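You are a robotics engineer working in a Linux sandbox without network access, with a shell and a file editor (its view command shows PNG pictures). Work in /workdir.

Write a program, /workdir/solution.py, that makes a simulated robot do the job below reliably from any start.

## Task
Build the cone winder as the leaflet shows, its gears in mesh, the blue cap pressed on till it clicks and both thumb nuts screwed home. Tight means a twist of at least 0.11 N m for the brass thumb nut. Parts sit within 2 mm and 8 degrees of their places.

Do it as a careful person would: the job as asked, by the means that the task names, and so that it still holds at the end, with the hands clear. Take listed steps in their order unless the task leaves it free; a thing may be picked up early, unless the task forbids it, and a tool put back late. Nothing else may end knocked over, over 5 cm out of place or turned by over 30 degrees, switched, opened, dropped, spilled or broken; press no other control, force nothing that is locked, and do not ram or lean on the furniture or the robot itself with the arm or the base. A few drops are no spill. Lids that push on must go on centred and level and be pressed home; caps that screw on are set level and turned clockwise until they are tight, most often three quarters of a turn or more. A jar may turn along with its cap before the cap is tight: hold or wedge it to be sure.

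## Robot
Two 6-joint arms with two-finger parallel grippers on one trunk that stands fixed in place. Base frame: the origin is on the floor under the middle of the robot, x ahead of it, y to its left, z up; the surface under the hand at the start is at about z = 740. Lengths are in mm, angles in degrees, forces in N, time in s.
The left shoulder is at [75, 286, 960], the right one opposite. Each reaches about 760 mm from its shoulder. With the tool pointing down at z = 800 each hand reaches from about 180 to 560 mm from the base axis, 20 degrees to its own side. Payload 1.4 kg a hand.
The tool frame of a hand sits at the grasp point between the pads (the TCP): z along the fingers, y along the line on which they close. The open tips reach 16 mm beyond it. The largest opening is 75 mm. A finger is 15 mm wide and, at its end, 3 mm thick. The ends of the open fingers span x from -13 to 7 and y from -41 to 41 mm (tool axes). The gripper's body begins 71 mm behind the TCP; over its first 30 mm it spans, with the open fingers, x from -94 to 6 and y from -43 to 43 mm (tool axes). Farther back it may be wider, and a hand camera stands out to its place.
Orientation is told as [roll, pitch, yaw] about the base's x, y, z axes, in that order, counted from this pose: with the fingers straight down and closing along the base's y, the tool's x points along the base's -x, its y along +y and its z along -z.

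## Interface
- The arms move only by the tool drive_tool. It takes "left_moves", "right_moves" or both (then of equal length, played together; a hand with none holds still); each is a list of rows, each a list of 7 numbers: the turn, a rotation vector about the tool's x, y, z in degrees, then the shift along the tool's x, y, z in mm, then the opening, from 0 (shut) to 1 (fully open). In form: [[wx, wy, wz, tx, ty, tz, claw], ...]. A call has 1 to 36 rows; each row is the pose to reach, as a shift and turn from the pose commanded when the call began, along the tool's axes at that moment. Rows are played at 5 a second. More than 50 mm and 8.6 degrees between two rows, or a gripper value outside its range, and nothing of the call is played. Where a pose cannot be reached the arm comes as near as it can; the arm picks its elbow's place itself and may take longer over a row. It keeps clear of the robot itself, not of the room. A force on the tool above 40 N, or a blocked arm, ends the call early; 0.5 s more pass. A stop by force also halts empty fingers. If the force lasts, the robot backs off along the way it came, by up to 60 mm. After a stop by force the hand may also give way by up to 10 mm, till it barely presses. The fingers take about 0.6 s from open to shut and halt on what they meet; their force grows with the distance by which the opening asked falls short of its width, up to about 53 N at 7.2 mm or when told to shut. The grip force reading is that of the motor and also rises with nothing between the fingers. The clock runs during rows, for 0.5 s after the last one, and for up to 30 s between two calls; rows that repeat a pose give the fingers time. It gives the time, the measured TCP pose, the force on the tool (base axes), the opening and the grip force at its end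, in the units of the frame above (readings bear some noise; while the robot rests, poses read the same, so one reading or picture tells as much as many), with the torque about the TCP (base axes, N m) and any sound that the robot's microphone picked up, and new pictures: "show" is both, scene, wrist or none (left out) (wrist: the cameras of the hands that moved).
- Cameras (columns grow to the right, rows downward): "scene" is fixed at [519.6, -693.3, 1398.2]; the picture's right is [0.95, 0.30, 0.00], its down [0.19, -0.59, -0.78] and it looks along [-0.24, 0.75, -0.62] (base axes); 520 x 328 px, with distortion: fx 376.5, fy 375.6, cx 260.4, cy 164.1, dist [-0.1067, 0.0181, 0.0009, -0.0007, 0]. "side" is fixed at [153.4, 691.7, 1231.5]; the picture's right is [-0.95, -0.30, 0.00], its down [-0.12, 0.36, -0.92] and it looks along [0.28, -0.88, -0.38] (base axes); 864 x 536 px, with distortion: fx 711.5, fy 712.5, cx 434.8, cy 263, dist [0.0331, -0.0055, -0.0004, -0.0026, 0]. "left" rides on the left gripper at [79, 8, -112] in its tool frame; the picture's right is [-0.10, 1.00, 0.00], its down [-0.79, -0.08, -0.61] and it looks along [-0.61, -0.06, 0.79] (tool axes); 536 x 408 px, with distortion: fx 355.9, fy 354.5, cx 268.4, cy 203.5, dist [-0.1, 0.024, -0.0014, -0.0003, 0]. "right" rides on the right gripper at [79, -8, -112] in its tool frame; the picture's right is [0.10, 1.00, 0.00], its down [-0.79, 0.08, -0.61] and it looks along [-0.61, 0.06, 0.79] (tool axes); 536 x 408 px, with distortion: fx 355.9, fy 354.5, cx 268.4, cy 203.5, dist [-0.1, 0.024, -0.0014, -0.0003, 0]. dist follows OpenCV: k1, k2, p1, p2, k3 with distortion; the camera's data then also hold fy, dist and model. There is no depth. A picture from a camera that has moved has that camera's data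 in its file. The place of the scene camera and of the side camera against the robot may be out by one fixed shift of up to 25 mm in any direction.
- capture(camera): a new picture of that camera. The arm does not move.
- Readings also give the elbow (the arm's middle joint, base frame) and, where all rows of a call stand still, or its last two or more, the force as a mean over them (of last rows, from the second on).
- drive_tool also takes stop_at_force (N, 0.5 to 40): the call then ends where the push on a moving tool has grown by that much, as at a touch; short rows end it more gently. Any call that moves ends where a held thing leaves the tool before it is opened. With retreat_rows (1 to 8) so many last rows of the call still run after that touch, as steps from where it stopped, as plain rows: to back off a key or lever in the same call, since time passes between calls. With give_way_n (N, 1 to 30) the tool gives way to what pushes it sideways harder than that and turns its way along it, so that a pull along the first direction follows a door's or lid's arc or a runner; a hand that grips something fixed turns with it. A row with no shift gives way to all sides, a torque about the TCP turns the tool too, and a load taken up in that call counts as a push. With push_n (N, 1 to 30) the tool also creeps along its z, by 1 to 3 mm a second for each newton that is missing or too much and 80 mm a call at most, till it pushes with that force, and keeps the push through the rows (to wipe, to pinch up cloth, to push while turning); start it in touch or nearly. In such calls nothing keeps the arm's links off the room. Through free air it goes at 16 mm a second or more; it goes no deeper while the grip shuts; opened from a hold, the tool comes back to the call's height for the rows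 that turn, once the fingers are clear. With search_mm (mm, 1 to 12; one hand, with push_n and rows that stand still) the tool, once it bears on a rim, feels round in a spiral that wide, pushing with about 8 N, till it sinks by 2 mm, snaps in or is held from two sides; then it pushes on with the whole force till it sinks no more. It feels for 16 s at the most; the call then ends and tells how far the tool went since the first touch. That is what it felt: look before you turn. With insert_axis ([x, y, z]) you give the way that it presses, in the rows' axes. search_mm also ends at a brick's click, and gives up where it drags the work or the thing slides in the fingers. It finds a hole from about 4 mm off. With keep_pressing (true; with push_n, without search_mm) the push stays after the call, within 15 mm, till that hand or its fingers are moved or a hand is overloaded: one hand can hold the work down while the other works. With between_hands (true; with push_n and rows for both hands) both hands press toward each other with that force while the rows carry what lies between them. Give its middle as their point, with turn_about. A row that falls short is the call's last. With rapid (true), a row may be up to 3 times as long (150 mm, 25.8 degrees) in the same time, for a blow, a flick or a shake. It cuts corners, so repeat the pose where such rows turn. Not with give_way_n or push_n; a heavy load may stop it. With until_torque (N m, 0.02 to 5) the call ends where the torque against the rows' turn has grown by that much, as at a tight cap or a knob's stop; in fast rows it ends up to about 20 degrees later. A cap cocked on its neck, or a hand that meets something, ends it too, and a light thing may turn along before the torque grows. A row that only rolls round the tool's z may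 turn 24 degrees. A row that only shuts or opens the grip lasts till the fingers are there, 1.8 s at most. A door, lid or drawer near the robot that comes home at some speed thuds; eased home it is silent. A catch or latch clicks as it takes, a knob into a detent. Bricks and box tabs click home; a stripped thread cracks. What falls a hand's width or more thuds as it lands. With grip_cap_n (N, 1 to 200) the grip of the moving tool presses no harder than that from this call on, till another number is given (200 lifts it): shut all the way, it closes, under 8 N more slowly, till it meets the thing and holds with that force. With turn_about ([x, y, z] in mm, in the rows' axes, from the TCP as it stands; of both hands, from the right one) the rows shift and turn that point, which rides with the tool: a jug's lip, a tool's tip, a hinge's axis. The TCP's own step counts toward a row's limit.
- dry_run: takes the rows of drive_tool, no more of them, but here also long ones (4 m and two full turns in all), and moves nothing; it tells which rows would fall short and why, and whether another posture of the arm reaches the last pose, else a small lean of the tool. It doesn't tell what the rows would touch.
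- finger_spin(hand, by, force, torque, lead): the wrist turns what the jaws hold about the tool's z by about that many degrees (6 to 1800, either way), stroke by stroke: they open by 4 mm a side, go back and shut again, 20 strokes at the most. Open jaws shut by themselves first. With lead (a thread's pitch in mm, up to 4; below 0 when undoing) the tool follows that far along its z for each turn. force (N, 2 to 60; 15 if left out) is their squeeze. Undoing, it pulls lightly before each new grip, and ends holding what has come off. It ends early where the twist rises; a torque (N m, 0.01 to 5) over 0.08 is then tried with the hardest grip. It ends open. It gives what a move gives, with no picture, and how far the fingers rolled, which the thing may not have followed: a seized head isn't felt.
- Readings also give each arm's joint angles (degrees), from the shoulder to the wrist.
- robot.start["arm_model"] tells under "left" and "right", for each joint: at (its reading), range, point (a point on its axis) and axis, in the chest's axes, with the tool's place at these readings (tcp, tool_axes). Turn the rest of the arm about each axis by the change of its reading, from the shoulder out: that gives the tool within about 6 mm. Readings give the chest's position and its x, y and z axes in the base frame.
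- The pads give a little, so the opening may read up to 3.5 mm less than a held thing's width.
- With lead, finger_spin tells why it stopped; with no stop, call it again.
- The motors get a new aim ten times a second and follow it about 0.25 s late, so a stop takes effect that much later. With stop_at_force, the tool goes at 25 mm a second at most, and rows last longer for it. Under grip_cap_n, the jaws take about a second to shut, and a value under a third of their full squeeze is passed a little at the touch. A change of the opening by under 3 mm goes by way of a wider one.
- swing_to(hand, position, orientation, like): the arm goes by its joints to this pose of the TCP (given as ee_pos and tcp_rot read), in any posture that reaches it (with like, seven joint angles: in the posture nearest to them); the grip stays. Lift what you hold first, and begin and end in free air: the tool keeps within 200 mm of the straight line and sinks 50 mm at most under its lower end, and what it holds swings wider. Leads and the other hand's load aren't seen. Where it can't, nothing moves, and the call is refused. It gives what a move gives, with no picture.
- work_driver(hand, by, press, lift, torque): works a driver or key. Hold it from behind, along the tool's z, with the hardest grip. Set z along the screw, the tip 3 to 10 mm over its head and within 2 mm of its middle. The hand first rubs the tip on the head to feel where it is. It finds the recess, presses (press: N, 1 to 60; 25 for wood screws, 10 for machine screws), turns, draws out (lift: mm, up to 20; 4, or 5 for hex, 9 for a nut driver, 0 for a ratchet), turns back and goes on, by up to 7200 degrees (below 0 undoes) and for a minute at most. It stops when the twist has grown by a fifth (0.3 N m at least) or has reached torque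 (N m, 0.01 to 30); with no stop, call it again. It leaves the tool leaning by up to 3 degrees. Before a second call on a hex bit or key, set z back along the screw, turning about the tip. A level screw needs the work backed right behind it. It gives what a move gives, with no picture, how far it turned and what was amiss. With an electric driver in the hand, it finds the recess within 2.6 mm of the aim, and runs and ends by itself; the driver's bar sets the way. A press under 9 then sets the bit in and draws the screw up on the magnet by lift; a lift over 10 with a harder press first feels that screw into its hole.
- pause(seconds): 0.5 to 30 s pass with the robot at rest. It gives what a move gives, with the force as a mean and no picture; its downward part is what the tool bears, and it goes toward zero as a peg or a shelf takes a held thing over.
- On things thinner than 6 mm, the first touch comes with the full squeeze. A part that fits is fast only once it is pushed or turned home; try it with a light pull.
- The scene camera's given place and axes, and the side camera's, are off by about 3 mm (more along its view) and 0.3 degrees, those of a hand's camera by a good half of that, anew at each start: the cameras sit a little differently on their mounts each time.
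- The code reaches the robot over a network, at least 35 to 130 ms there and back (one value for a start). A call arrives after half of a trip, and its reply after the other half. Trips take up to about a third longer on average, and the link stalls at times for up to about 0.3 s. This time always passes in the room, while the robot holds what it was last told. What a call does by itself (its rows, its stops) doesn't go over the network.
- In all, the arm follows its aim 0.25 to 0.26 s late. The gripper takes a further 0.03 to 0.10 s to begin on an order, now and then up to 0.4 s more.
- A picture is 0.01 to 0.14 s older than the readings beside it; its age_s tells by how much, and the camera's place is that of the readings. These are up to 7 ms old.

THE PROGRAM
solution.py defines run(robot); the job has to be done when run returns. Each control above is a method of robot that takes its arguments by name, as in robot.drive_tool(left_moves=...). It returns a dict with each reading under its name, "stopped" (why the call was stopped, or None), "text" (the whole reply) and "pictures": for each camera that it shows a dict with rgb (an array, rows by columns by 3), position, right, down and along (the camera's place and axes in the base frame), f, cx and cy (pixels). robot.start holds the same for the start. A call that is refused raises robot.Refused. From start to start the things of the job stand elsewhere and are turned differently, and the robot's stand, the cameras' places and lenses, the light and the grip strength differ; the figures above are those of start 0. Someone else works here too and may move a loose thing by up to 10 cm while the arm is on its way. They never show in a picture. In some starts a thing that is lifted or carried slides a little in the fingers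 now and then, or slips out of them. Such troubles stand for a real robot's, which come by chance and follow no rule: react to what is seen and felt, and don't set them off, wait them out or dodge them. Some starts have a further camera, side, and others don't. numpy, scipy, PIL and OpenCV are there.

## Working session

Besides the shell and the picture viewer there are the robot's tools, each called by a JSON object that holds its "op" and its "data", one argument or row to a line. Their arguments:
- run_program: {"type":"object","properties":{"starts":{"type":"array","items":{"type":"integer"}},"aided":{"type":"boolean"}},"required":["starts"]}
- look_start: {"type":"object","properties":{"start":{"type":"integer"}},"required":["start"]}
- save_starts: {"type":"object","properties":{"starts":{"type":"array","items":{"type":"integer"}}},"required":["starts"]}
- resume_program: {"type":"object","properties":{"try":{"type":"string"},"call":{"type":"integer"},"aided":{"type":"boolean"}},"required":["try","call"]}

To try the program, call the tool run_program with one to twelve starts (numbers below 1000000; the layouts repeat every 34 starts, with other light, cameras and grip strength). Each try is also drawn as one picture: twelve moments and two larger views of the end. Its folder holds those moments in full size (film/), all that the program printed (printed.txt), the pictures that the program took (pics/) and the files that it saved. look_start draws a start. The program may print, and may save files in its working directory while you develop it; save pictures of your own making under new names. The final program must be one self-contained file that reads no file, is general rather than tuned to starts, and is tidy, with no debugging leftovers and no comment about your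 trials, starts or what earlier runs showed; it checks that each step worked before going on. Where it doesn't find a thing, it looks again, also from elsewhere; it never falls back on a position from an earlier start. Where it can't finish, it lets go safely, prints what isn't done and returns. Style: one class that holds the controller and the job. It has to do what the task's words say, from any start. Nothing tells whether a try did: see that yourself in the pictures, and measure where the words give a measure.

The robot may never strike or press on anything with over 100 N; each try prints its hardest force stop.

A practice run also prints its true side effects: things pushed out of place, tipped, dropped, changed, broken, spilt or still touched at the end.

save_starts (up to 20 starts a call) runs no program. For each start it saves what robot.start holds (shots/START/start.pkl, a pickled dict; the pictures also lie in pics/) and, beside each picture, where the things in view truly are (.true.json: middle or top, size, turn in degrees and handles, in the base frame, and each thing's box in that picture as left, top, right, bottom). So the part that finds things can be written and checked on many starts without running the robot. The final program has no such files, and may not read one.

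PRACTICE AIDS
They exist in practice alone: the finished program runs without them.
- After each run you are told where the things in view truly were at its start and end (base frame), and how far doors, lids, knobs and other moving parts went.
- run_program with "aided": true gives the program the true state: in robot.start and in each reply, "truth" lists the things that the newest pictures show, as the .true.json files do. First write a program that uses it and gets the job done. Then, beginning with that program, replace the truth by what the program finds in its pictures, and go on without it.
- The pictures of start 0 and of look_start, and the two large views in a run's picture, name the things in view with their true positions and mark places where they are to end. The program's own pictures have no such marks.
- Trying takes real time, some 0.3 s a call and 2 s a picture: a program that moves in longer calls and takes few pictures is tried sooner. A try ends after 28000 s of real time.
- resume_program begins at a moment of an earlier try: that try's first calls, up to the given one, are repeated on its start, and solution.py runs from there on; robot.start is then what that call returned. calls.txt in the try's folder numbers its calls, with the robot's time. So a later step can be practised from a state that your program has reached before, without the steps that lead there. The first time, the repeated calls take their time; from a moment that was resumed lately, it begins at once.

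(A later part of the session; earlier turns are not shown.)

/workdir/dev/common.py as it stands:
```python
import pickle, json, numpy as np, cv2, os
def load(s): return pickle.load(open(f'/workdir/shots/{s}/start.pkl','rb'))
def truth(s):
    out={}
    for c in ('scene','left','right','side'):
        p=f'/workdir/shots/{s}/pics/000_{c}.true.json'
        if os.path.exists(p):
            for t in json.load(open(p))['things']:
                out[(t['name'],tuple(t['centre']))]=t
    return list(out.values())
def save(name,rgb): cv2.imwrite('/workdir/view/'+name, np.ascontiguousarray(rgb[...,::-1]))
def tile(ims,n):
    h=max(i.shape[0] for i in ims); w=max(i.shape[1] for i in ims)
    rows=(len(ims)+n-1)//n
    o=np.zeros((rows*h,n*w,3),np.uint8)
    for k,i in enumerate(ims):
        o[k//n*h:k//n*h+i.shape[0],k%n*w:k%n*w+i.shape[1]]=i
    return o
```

View /workdir/view/a.png

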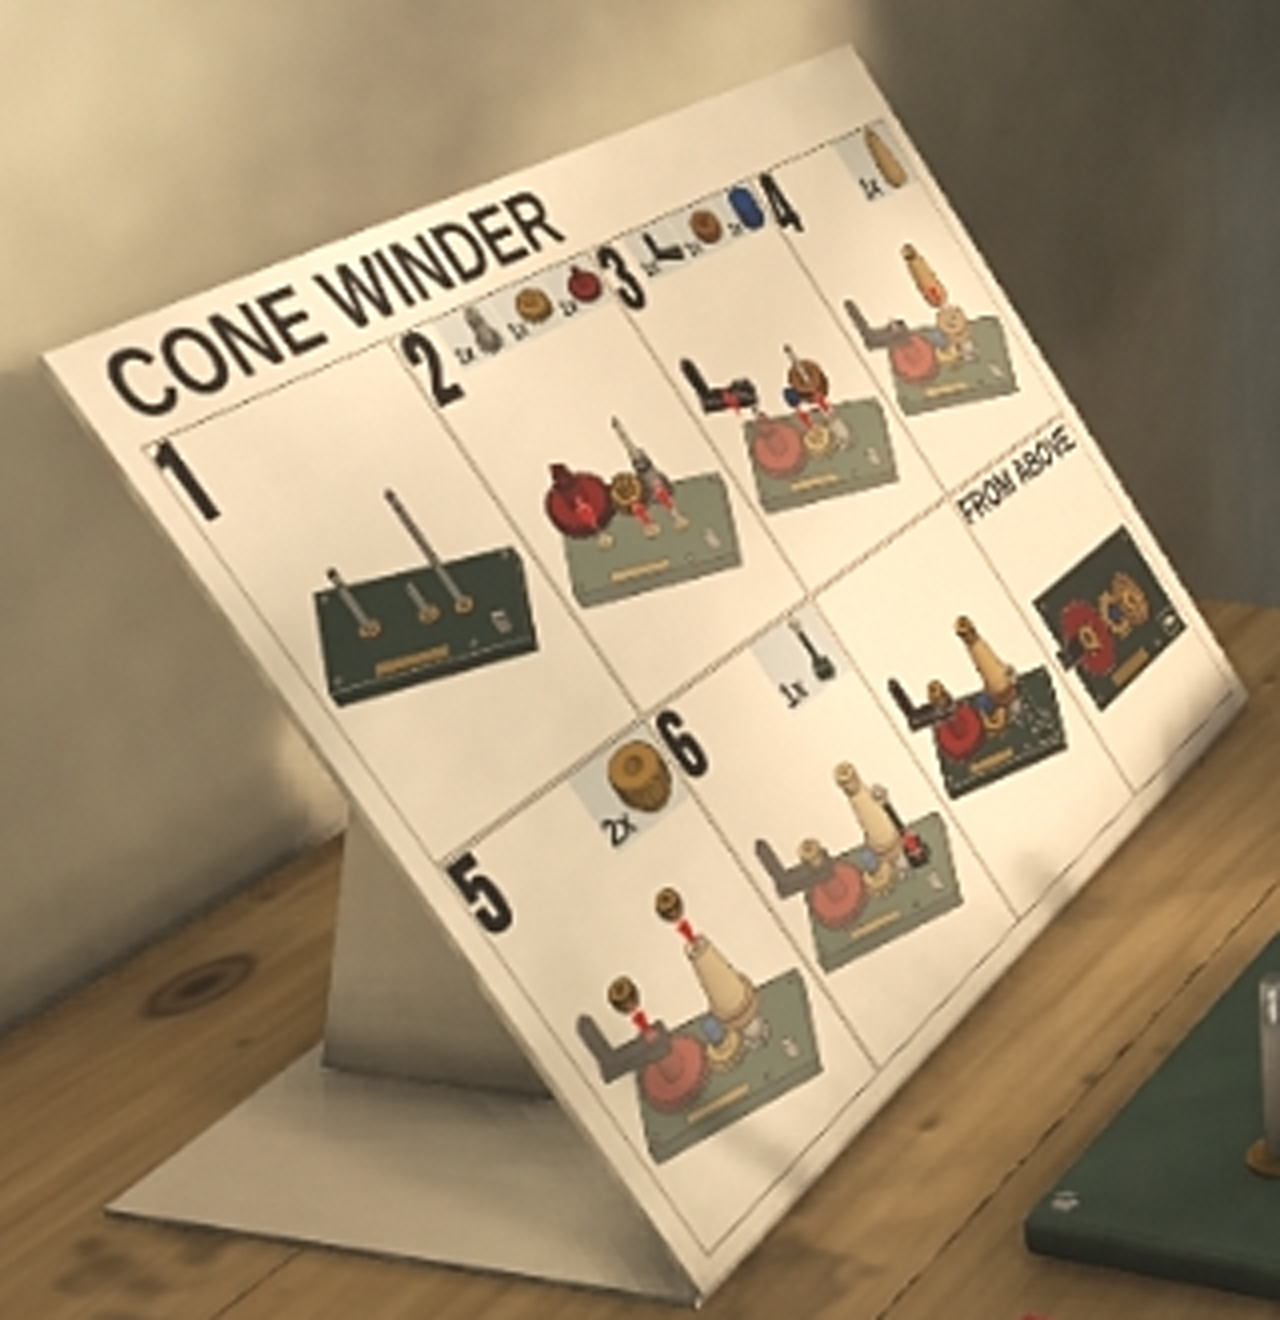

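View /workdir/view/b.png

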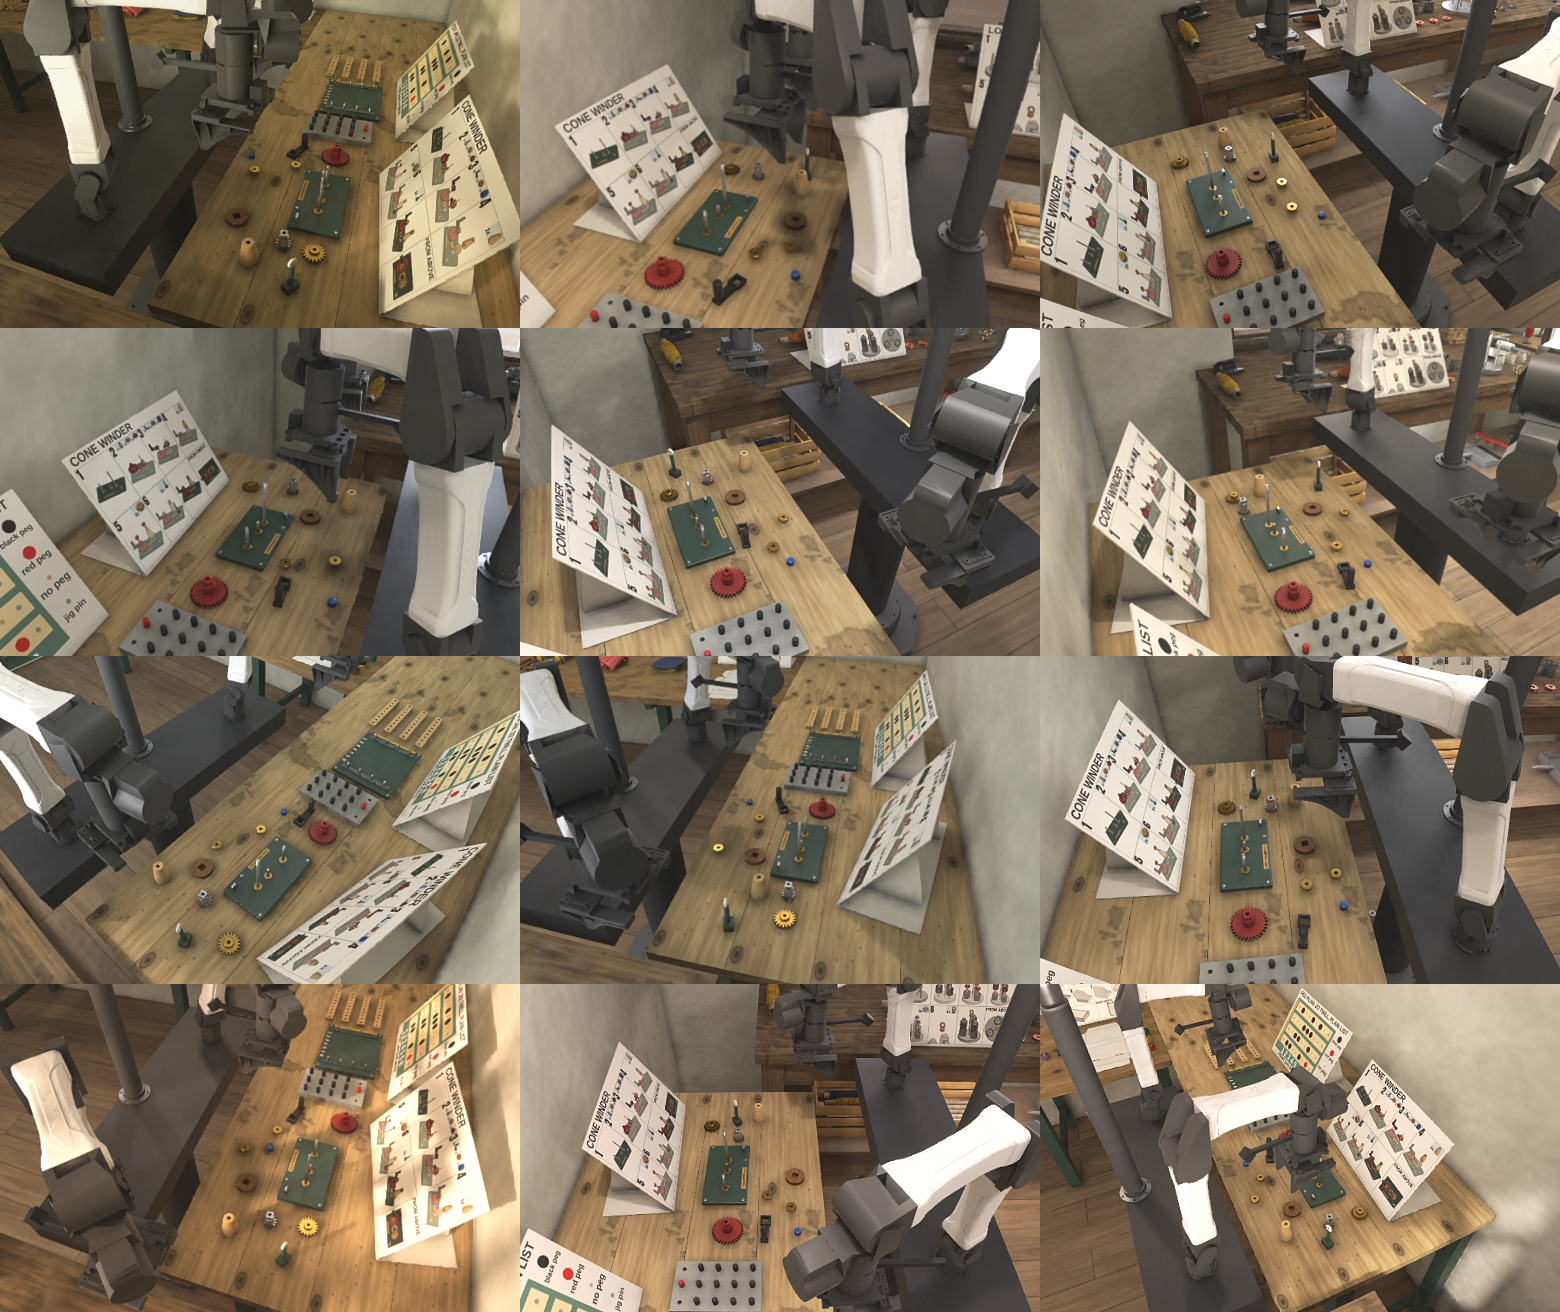

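```bash
cd /workdir/dev; python3 -c "
from common import *
save('a.png',tile([load(s)['pictures']['side']['rgb'] for s in range(1,7)],2))
save('b.png',tile([load(s)['pictures']['right']['rgb'][::-1,::-1] for s in range(9)],3))
for s in range(34):
    d=load(s); print(s, [(c, p['position'].round().tolist(), p['rgb'].shape[:2], p['f']) for c,p in d['pictures'].items() if c in ('scene','side')], d['pictures']['left']['f'], d['pictures']['left']['rgb'].shape[:2],d['left_tcp_rot'], d['right_tcp_rot'])
"
```

```text
0 [('scene', [520.0, -693.0, 1398.0], (328, 520), 376.5), ('side', [153.0, 692.0, 1232.0], (536, 864), 711.5)] 355.9 (408, 536) [0.1, -0.5, -0.3] [0.5, -0.1, 0.0]
1 [('scene', [106.0, 636.0, 1350.0], (328, 520), 403.1), ('side', [183.0, -834.0, 1095.0], (536, 864), 725.5)] 355.9 (408, 536) [-0.8, 0.0, -0.3] [0.4, 0.2, 0.2]
2 [('scene', [677.0, 636.0, 1493.0], (328, 520), 403.1), ('side', [136.0, 1164.0, 1196.0], (536, 864), 725.5)] 355.9 (408, 536) [0.0, -0.1, 0.3] [0.2, -0.1, 0.0]
3 [('scene', [177.0, 618.0, 1377.0], (328, 520), 387.9), ('side', [143.0, -769.0, 1142.0], (536, 864), 725.5)] 355.9 (408, 536) [-0.7, 0.1, -0.3] [0.5, -0.2, 0.1]
4 [('scene', [642.0, 665.0, 1488.0], (328, 520), 403.1), ('side', [303.0, -691.0, 1250.0], (536, 864), 628.1)] 355.9 (408, 536) [0.7, -0.2, 0.2] [0.5, 0.0, 0.0]
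5 [('scene', [719.0, 710.0, 1396.0], (328, 520), 403.1), ('side', [76.0, 880.0, 1121.0], (536, 864), 725.5)] 355.9 (408, 536) [0.7, -0.1, 0.3] [0.5, 0.1, 0.1]
6 [('scene', [728.0, -368.0, 1527.0], (328, 520), 351.7), ('side', [188.0, 1193.0, 1113.0], (536, 864), 725.5)] 355.9 (408, 536) [0.7, -0.1, 0.2] [0.5, -0.2, 0.0]
7 [('scene', [561.0, -785.0, 1491.0], (328, 520), 403.1), ('side', [303.0, 686.0, 1203.0], (536, 864), 637.9)] 355.9 (408, 536) [-0.8, 0.0, -0.2] [-0.8, 0.0, -0.3]
8 [('scene', [421.0, 585.0, 1512.0], (328, 520), 394.3), ('side', [10.0, -718.0, 1284.0], (536, 864), 725.5)] 355.9 (408, 536) [0.0, -0.5, -0.3] [0.1, -0.8, -0.1]
9 [('scene', [534.0, -636.0, 1640.0], (328, 520), 403.1), ('side', [39.0, -1274.0, 1237.0], (536, 864), 725.5)] 355.9 (408, 536) [-1.4, -0.6, -0.3] [-0.7, 0.1, -0.2]
10 [('scene', [424.0, 669.0, 1644.0], (328, 520), 403.1), ('side', [252.0, -770.0, 1223.0], (536, 864), 681.8)] 355.9 (408, 536) [0.6, -0.1, 0.1] [-0.2, -0.4, 0.1]
11 [('scene', [60.0, -812.0, 1737.0], (328, 520), 403.1), ('side', [25.0, 1056.0, 1244.0], (536, 864), 725.5)] 355.9 (408, 536) [0.5, 1.2, -0.8] [0.4, -0.1, 0.0]
12 [('scene', [-192.0, 292.0, 1587.0], (328, 520), 403.1), ('side', [235.0, -902.0, 1186.0], (536, 864), 725.5)] 355.9 (408, 536) [0.5, 0.3, 0.1] [-0.9, 0.1, -0.3]
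13 [('scene', [54.0, 670.0, 1346.0], (328, 520), 403.1), ('side', [2.0, -779.0, 1138.0], (536, 864), 725.5)] 355.9 (408, 536) [-0.7, 0.1, -0.3] [0.5, 0.1, 0.0]
14 [('scene', [749.0, -472.0, 1504.0], (328, 520), 330.7), ('side', [110.0, -792.0, 1150.0], (536, 864), 725.5)] 355.9 (408, 536) [0.0, -0.6, -0.3] [0.6, -0.2, 0.1]
15 [('scene', [299.0, 689.0, 1357.0], (328, 520), 387.4), ('side', [-164.0, 1413.0, 1274.0], (536, 864), 725.5)] 355.9 (408, 536) [-0.1, -0.5, -0.3] [0.7, -0.2, 0.0]
16 [('scene', [659.0, 386.0, 1579.0], (328, 520), 338.3), ('side', [259.0, 787.0, 1098.0], (536, 864), 725.5)] 355.9 (408, 536) [-0.4, -0.3, -0.2] [0.5, -0.1, 0.0]
17 [('scene', [746.0, -404.0, 1527.0], (328, 520), 354.6), ('side', [425.0, -751.0, 1168.0], (536, 864), 638.2)] 355.9 (408, 536) [0.7, 0.4, 0.2] [0.4, -0.2, 0.0]
18 [('scene', [742.0, 359.0, 1571.0], (328, 520), 357.9), ('side', [209.0, 1053.0, 1216.0], (536, 864), 725.5)] 355.9 (408, 536) [0.0, -0.4, -0.3] [-0.6, 0.2, -0.3]
19 [('scene', [67.0, 829.0, 1551.0], (328, 520), 403.1), ('side', [55.0, -761.0, 1128.0], (536, 864), 721.8)] 355.9 (408, 536) [-0.3, -0.7, -0.3] [0.5, 0.0, 0.1]
20 [('scene', [82.0, -638.0, 1400.0], (328, 520), 403.1), ('side', [514.0, 702.0, 1121.0], (536, 864), 626.7)] 355.9 (408, 536) [-0.1, -0.7, -0.3] [0.1, -0.8, -0.1]
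21 [('scene', [636.0, 335.0, 1564.0], (328, 520), 326.7), ('side', [199.0, 669.0, 1226.0], (536, 864), 634.4)] 355.9 (408, 536) [-0.7, 0.0, -0.2] [0.6, -0.3, 0.2]
22 [('scene', [531.0, 564.0, 1464.0], (328, 520), 374.3), ('side', [96.0, -763.0, 1273.0], (536, 864), 725.5)] 355.9 (408, 536) [0.2, -0.5, -0.2] [0.5, -0.1, 0.3]
23 [('scene', [35.0, -663.0, 1383.0], (328, 520), 403.1), ('side', [589.0, -1091.0, 1433.0], (536, 864), 725.5)] 355.9 (408, 536) [0.6, 0.6, 0.1] [0.5, -0.2, 0.0]
24 [('scene', [729.0, -735.0, 1442.0], (328, 520), 403.1), ('side', [236.0, -900.0, 1165.0], (536, 864), 725.5)] 355.9 (408, 536) [0.7, -0.1, 0.1] [-0.8, 0.2, -0.1]
25 [('scene', [676.0, 594.0, 1586.0], (328, 520), 401.6), ('side', [-5.0, 731.0, 1258.0], (536, 864), 725.5)] 355.9 (408, 536) [0.8, 0.1, 0.2] [-0.7, 0.2, -0.2]
26 [('scene', [148.0, -655.0, 1526.0], (328, 520), 403.1), ('side', [17.0, -1208.0, 1172.0], (536, 864), 725.5)] 355.9 (408, 536) [-0.1, -0.6, -0.3] [0.5, -0.3, 0.1]
27 [('scene', [689.0, 273.0, 1587.0], (328, 520), 333.1), ('side', [47.0, 703.0, 1104.0], (536, 864), 725.5)] 355.9 (408, 536) [0.0, -0.6, -0.2] [0.3, 0.1, 0.1]
28 [('scene', [633.0, 495.0, 1528.0], (328, 520), 362.9), ('side', [232.0, 776.0, 1142.0], (536, 864), 725.5)] 355.9 (408, 536) [-0.4, -0.2, 0.0] [0.4, 0.0, 0.0]
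29 [('scene', [675.0, 326.0, 1621.0], (328, 520), 336.1), ('side', [162.0, -835.0, 1254.0], (536, 864), 725.5)] 355.9 (408, 536) [-0.1, -0.5, -0.4] [0.6, -0.1, 0.0]
30 [('scene', [330.0, -757.0, 1374.0], (328, 520), 379.0), ('side', [-29.0, 679.0, 1205.0], (536, 864), 725.5)] 355.9 (408, 536) [-0.4, 0.6, -0.3] [0.4, -0.3, 0.0]
31 [('scene', [323.0, 590.0, 1427.0], (328, 520), 382.0), ('side', [234.0, 1379.0, 1538.0], (536, 864), 725.5)] 355.9 (408, 536) [0.1, 0.5, -0.4] [0.6, 0.0, 0.1]
32 [('scene', [708.0, 322.0, 1592.0], (328, 520), 311.0), ('side', [106.0, 1104.0, 1135.0], (536, 864), 725.5)] 355.9 (408, 536) [0.0, -0.4, -0.4] [0.6, -0.3, -0.1]
33 [('scene', [740.0, 305.0, 1561.0], (328, 520), 307.5), ('side', [33.0, 615.0, 1256.0], (536, 864), 666.6)] 355.9 (408, 536) [-0.4, -0.7, -0.2] [0.4, -0.2, -0.1]
```

View /workdir/view/a.png

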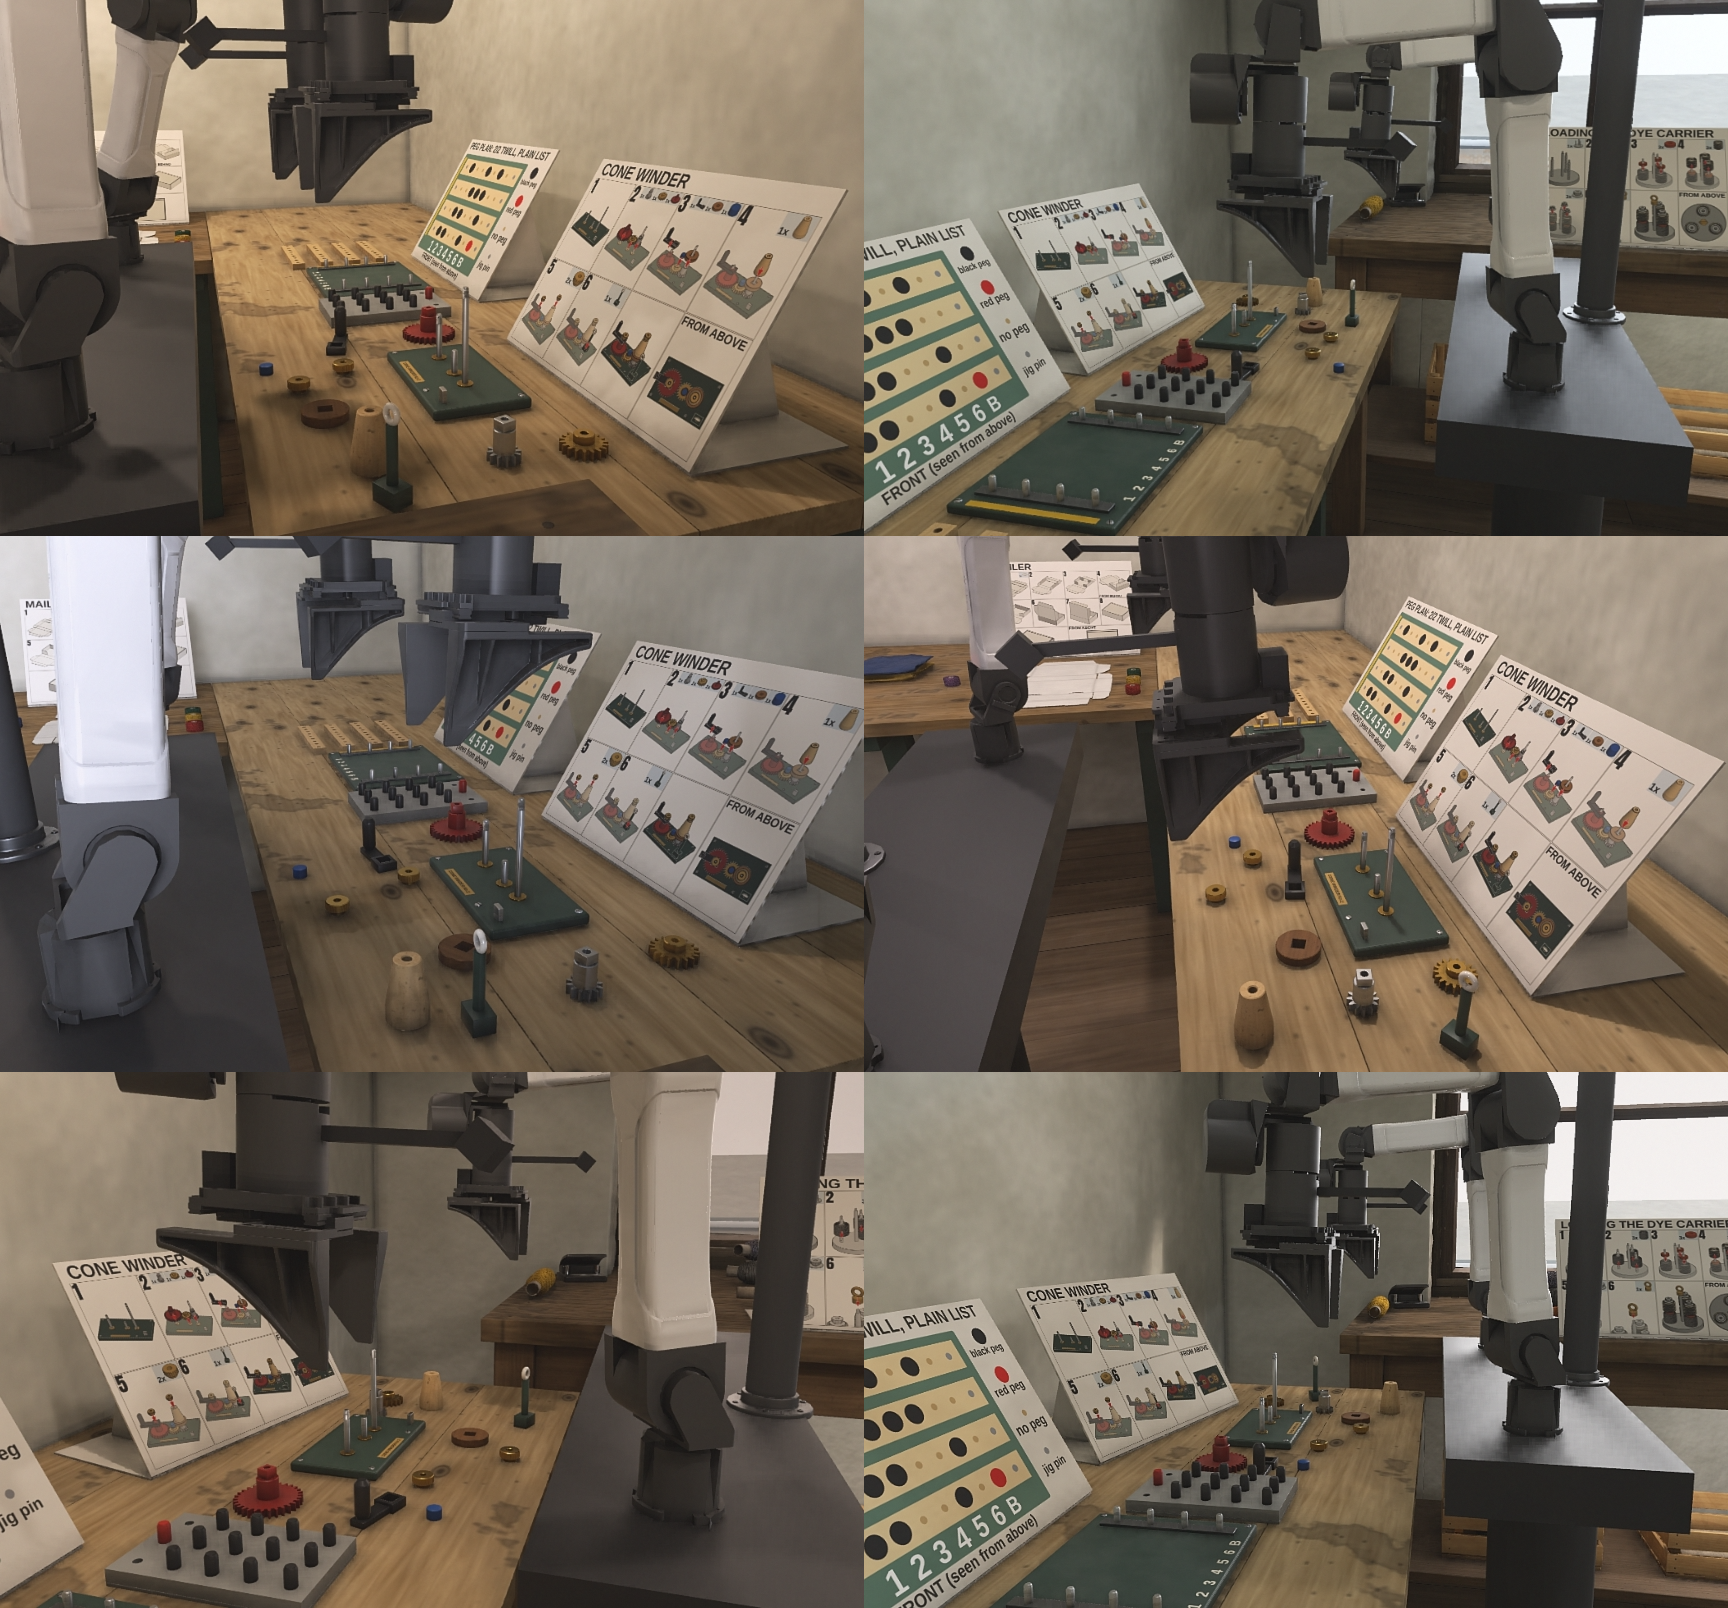

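View /workdir/view/b.png

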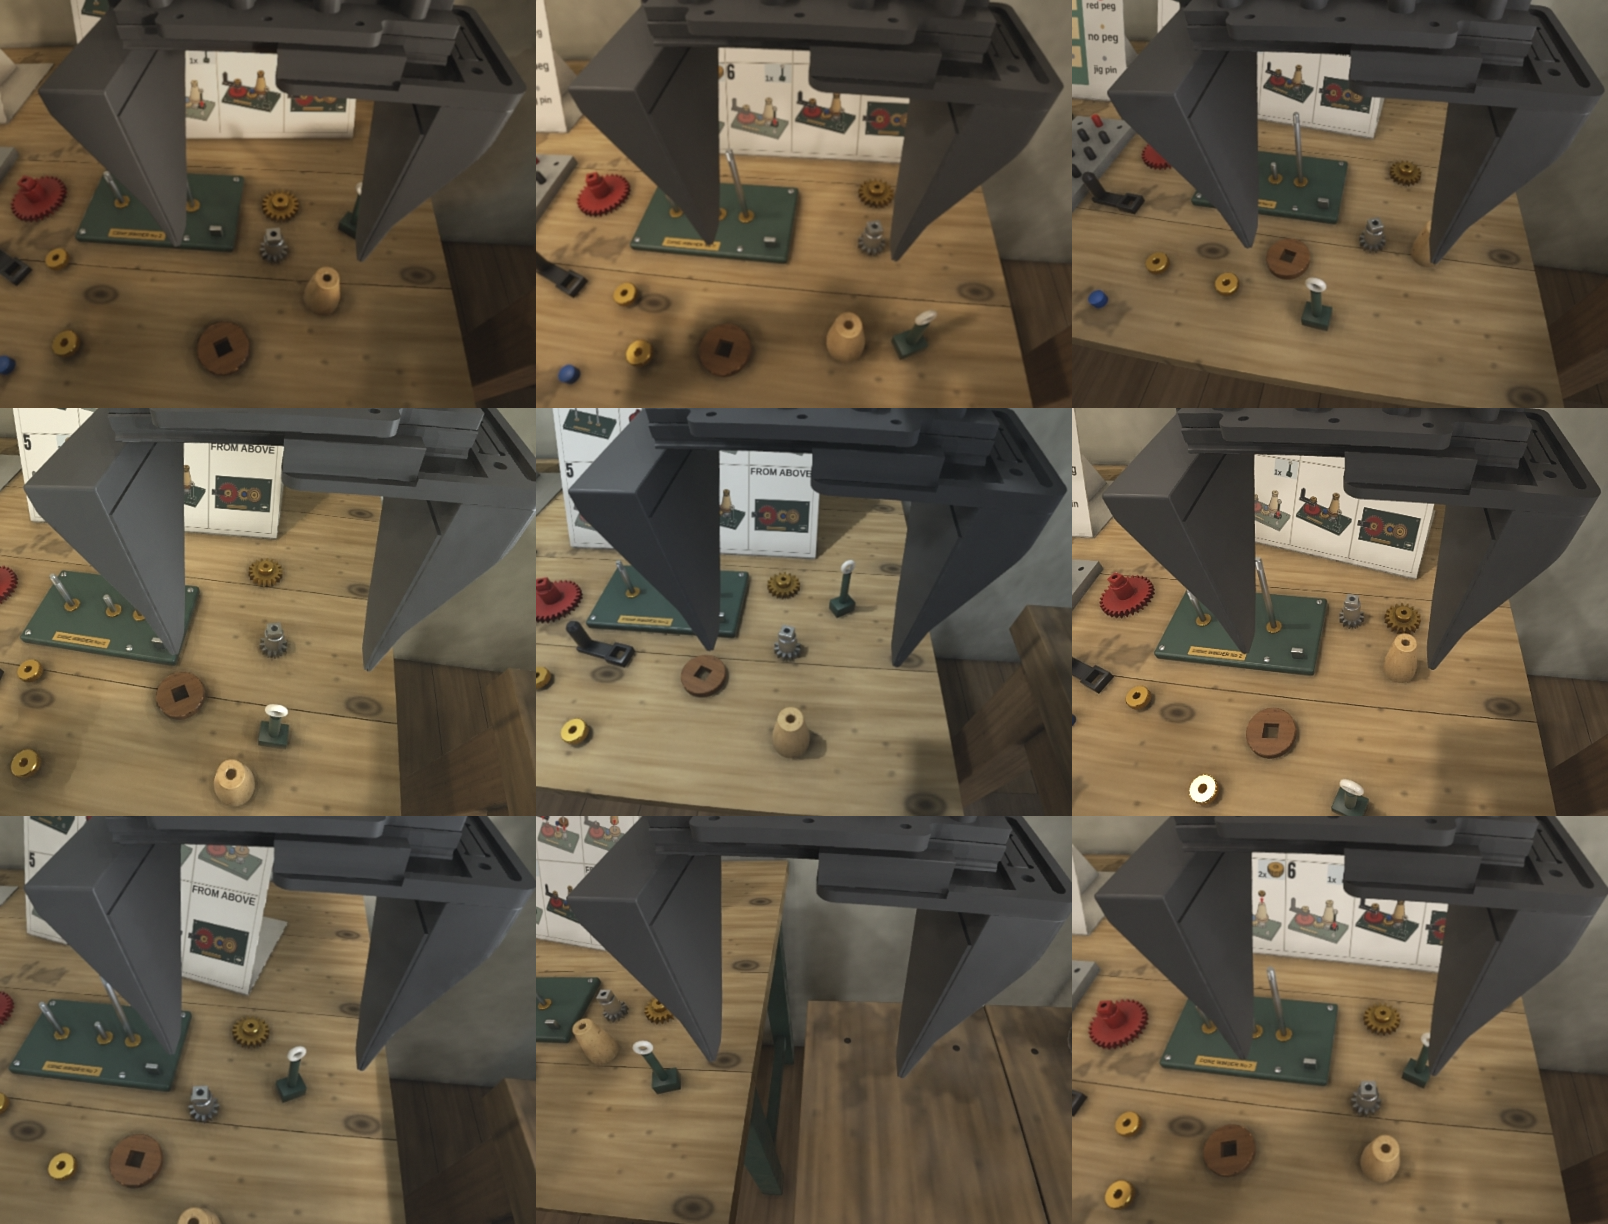

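```bash
cd /workdir; cat > dev/base.py <<'E'
import numpy as np, pickle, time, cv2
from scipy.spatial.transform import Rotation as Rot
R0=np.diag([-1.,1,-1])
def rpy(r): return Rot.from_euler('xyz',r,degrees=True).as_matrix()@R0
def torpy(R): return Rot.from_matrix(R@R0).as_euler('xyz',degrees=True)
class X:
    def __init__(s,robot):
        s.r=robot; s.last=robot.start; s.log=[]
        s.p={h:np.array(robot.start[h+'_ee_pos'],float) for h in ('left','right')}
        s.R={h:rpy(robot.start[h+'_tcp_rot']) for h in ('left','right')}
        s.g={'left':1.,'right':1.}
    def keep(s,tag,r):
        s.last=r
        s.log.append((tag,{h:(s.p[h].copy(),s.R[h].copy()) for h in s.p},r))
    def go(s,h,p,o=None,g=None,step=35,hold=0,tag='go',**kw):
        p=np.array(p,float); R=s.R[h] if o is None else (rpy(o) if np.ndim(o)==1 else o)
        if g is not None: s.g[h]=g
        d=s.R[h].T@(p-s.p[h]); w=Rot.from_matrix(s.R[h].T@R).as_rotvec(degrees=True)
        n=int(max(1,np.ceil(np.linalg.norm(d)/step),np.ceil(np.linalg.norm(w)/7)))
        rows=[[*(w*k/n),*(d*k/n),s.g[h]] for k in range(1,n+1)]
        rows+=rows[-1:]*hold
        rows=[[float(v) for v in r] for r in rows]
        r=s.r.drive_tool(**{h+'_moves':rows},**kw)
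        s.p[h]=p; s.R[h]=R
        s.keep(tag,r)
        print(tag,h,'cmd',p.round(1),torpy(R).round(1),'got',r[h+'_ee_pos'],r[h+'_tcp_rot'],'F',r[h+'_force'],'gap',r[h+'_finger_gap'],'t',r['time'],r['stopped'])
        return r
    def cap(s,c,tag='cap'):
        r=s.r.capture(camera=c); s.log.append((tag,{h:(s.p[h].copy(),s.R[h].copy()) for h in s.p},r)); return r
    def dump(s,name='log.pkl'): pickle.dump(s.log,open(name,'wb'))
E
cat dev/base.py > solution.py; cat >> solution.py <<'E'
def run(robot):
    x=X(robot)
    print(robot.start.keys()); print(robot.start.get('truth'))
    r=x.go('left',[280,330,1000],[0,0,0])
    print(r['text']); print(r.keys())
    r=x.go('right',[330,-60,1000],[0,0,0],show='wrist')
    print(r['text'])
    r=x.cap('right'); print(r['text']); print(r.keys())
    print(robot.dry_run(right_moves=[[0,0,0,-100,0,0,1],[0,0,0,-200,0,0,1],[0,0,0,-300,0,0,1],[0,0,0,-400,0,0,1]]))
    x.go('right',[430,-60,1000],[0,-35,0],show='wrist')
    x.go('right',[430,40,1000],[0,-35,0],show='wrist')
    x.go('right',[430,-140,1000],[0,-35,0],show='wrist')
    x.go('right',[430,-140,920],[0,-35,0],show='wrist')
    x.go('right',[430,-60,920],[0,-35,0],show='wrist')
    x.go('right',[430,20,920],[0,-35,0],show='wrist')
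    x.go('right',[430,100,920],[0,-35,0],show='wrist')
    x.go('right',[430,-20,900],[0,0,0],show='wrist')
    x.go('right',[480,-20,880],[0,0,0],show='wrist')
    x.go('right',[430,-80,880],[0,0,0],show='wrist')
    x.go('right',[410,-185,850],[0,0,0],show='wrist')
    x.go('right',[410,-185,810],[0,0,0],show='wrist')
    x.go('right',[410,-185,870],[0,0,0])
    x.go('right',[288,-140,850],[0,0,0],show='wrist')
    x.go('right',[288,-140,790],[0,0,0],show='wrist')
    x.go('right',[288,-140,900],[0,0,0])
    x.go('left',[365,159,850],[0,0,0],show='wrist')
    x.go('left',[471,161,830],[0,0,0],show='wrist')
    x.dump()
E
```

```text
(no output)
```

{"op": "run_program", "data": {
  "starts": [0],
  "aided": true
}}

```text
start 0: the program ran to its end; ended at 28 s after 22 calls; force stops 0; side effects: none; picture: runs/003_start0/film.png
truly, at the start (base frame, mm): large gear wheel middle [471.0, 161.0, 763.0], turned -103.0 degrees; brass gear wheel middle [479.0, -189.0, 749.0], turned -75.0 degrees; small gear wheel middle [411.0, -185.0, 762.0], turned -79.0 degrees; crank handle middle [365.0, 159.0, 766.0], turned -115.0 degrees; cone plate middle [288.0, -140.0, 746.0], turned -59.0 degrees; winding cone middle [353.0, -243.0, 770.0], turned -81.0 degrees; yarn guide middle [451.0, -284.0, 787.0], turned -124.0 degrees; brass thumb nut middle [374.0, 85.0, 747.0], turned -90.0 degrees; brass thumb nut middle [275.0, 32.0, 747.0], turned -57.0 degrees; blue cap middle [246.0, 96.0, 747.0], turned -71.0 degrees; black peg middle [380.0, 265.0, 761.0], turned -90.0 degrees; black peg middle [420.0, 265.0, 761.0], turned -90.0 degrees; black peg middle [380.0, 305.0, 761.0], turned -90.0 degrees; black peg middle [460.0, 265.0, 761.0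], turned -90.0 degrees; black peg middle [420.0, 305.0, 761.0], turned -90.0 degrees; black peg middle [380.0, 345.0, 761.0], turned -90.0 degrees
truly, at the end (base frame, mm): large gear wheel middle [471.0, 161.0, 763.0], turned -103.0 degrees; brass gear wheel middle [479.0, -189.0, 749.0], turned -75.0 degrees; small gear wheel middle [411.0, -185.0, 762.0], turned -79.0 degrees; crank handle middle [365.0, 159.0, 766.0], turned -115.0 degrees; cone plate middle [288.0, -140.0, 746.0], turned -59.0 degrees; winding cone middle [353.0, -243.0, 770.0], turned -81.0 degrees; yarn guide middle [451.0, -284.0, 787.0], turned -124.0 degrees; brass thumb nut middle [374.0, 85.0, 747.0], turned -90.0 degrees; brass thumb nut middle [275.0, 32.0, 747.0], turned -57.0 degrees; blue cap middle [246.0, 96.0, 747.0], turned -71.0 degrees; black peg middle [460.0, 265.0, 761.0], turned -90.0 degrees; black peg middle [500.0, 265.0, 761.0], turned -90.0 degrees; black peg middle [420.0, 265.0, 761.0], turned -90.0 degrees; black peg middle [380.0, 265.0, 761.0], turned -90.0 degrees; black peg middle [460.0, 305.0, 761.0], turned -90.0 degrees; black peg middle [500.0, 305.0, 761.0], turned -90.0 degrees
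.0, 778.0]}, {'name': 'black peg', 'centre': [420.0, 265.0, 761.0], 'size': [13.0, 13.0, 33.0], 'yaw': -90.0, 'tilt': 0, 'foot_top_z': [745.0, 778.0]}], 'pictures': {}}
go right cmd [ 430.  -60. 1000.] [  0. -35.   0.] got [430.4, -59.7, 996.3] [-0.1, -34.2, 0.0] F [2.5, 2.9, 2.1] gap 74.9 t 5.6 None
go right cmd [ 430.   40. 1000.] [  0. -35.   0.] got [431.2, 38.7, 1002.5] [0.4, -35.0, 0.2] F [-4.0, -4.0, -2.2] gap 74.9 t 6.8 None
go right cmd [ 430. -140. 1000.] [  0. -35.   0.] got [430.7, -137.2, 997.9] [-0.5, -34.6, 0.3] F [0.0, 1.0, 0.5] gap 74.9 t 8.6 None
go right cmd [ 430. -140.  920.] [  0. -35.   0.] got [430.3, -138.1, 927.1] [0.2, -35.8, -0.2] F [-0.3, 0.1, 1.7] gap 74.9 t 9.8 None
go right cmd [430. -60. 920.] [  0. -35.   0.] got [429.9, -62.1, 921.4] [0.3, -35.1, 0.2] F [-3.0, -2.8, -1.7] gap 74.9 t 11.0 None
go right cmd [430.  20. 920.] [  0. -35.   0.] got [432.3, 18.5, 923.1] [0.4, -35.0, 0.2] F [-2.5, -5.2, -1.5] gap 74.9 t 12.2 None
go right cmd [430. 100. 920.] [  0. -35.   0.] got [431.0, 97.8, 925.0] [0.6, -35.0, 0.1] F [-3.9, -6.9, -1.8] gap 74.9 t 13.4 None
go right cmd [430. -20. 900.] [0. 0. 0.] got [437.7, -15.5, 898.5] [1.1, -2.5, -0.3] F [0.0, -0.2, -1.0] gap 74.9 t 15.2 None
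go right cmd [480. -20. 880.] [0. 0. 0.] got [438.1, -15.9, 898.3] [1.0, -2.5, -0.4] F [-2.2, -2.4, -1.1] gap 74.9 t 16.0 None
go right cmd [430. -80. 880.] [0. 0. 0.] got [379.9, -78.5, 898.6] [-0.5, -0.2, -0.2] F [3.0, 2.5, 0.2] gap 74.9 t 17.2 None
go right cmd [ 410. -185.  850.] [0. 0. 0.] got [360.4, -186.7, 866.7] [-0.7, 0.0, -0.1] F [2.9, 1.1, 0.7] gap 74.9 t 18.6 None
go right cmd [ 410. -185.  810.] [0. 0. 0.] got [362.9, -185.8, 831.7] [-0.3, -1.2, -0.2] F [0.2, 0.5, 1.2] gap 74.9 t 19.6 None
go right cmd [ 410. -185.  870.] [0. 0. 0.] got [357.6, -187.2, 881.4] [-0.7, 0.3, -0.1] F [-2.3, -1.1, -0.8] gap 74.9 t 20.6 None
go right cmd [ 288. -140.  850.] [0. 0. 0.] got [240.9, -140.1, 867.6] [-0.5, 0.0, 0.0] F [1.7, 1.7, -0.5] gap 74.9 t 22.0 None
go right cmd [ 288. -140.  790.] [0. 0. 0.] got [240.6, -138.7, 811.8] [0.2, -1.0, 0.0] F [-0.6, 0.1, 1.3] gap 74.9 t 23.0 None
go right cmd [ 288. -140.  900.] [0. 0. 0.] got [233.8, -143.5, 914.4] [-0.7, 0.3, 0.1] F [0.5, 0.1, -1.7] gap 74.9 t 24.4 None
go left cmd [365. 159. 850.] [0. 0. 0.] got [362.9, 163.9, 852.6] [0.3, 0.1, -0.1] F [-3.8, 1.4, 0.3] gap 74.7 t 26.4 None
go left cmd [471. 161. 830.] [0. 0. 0.] got [471.2, 160.7, 833.9] [0.1, -0.5, 0.0] F [-6.1, 1.3, -0.3] gap 74.7 t 27.8 None
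```

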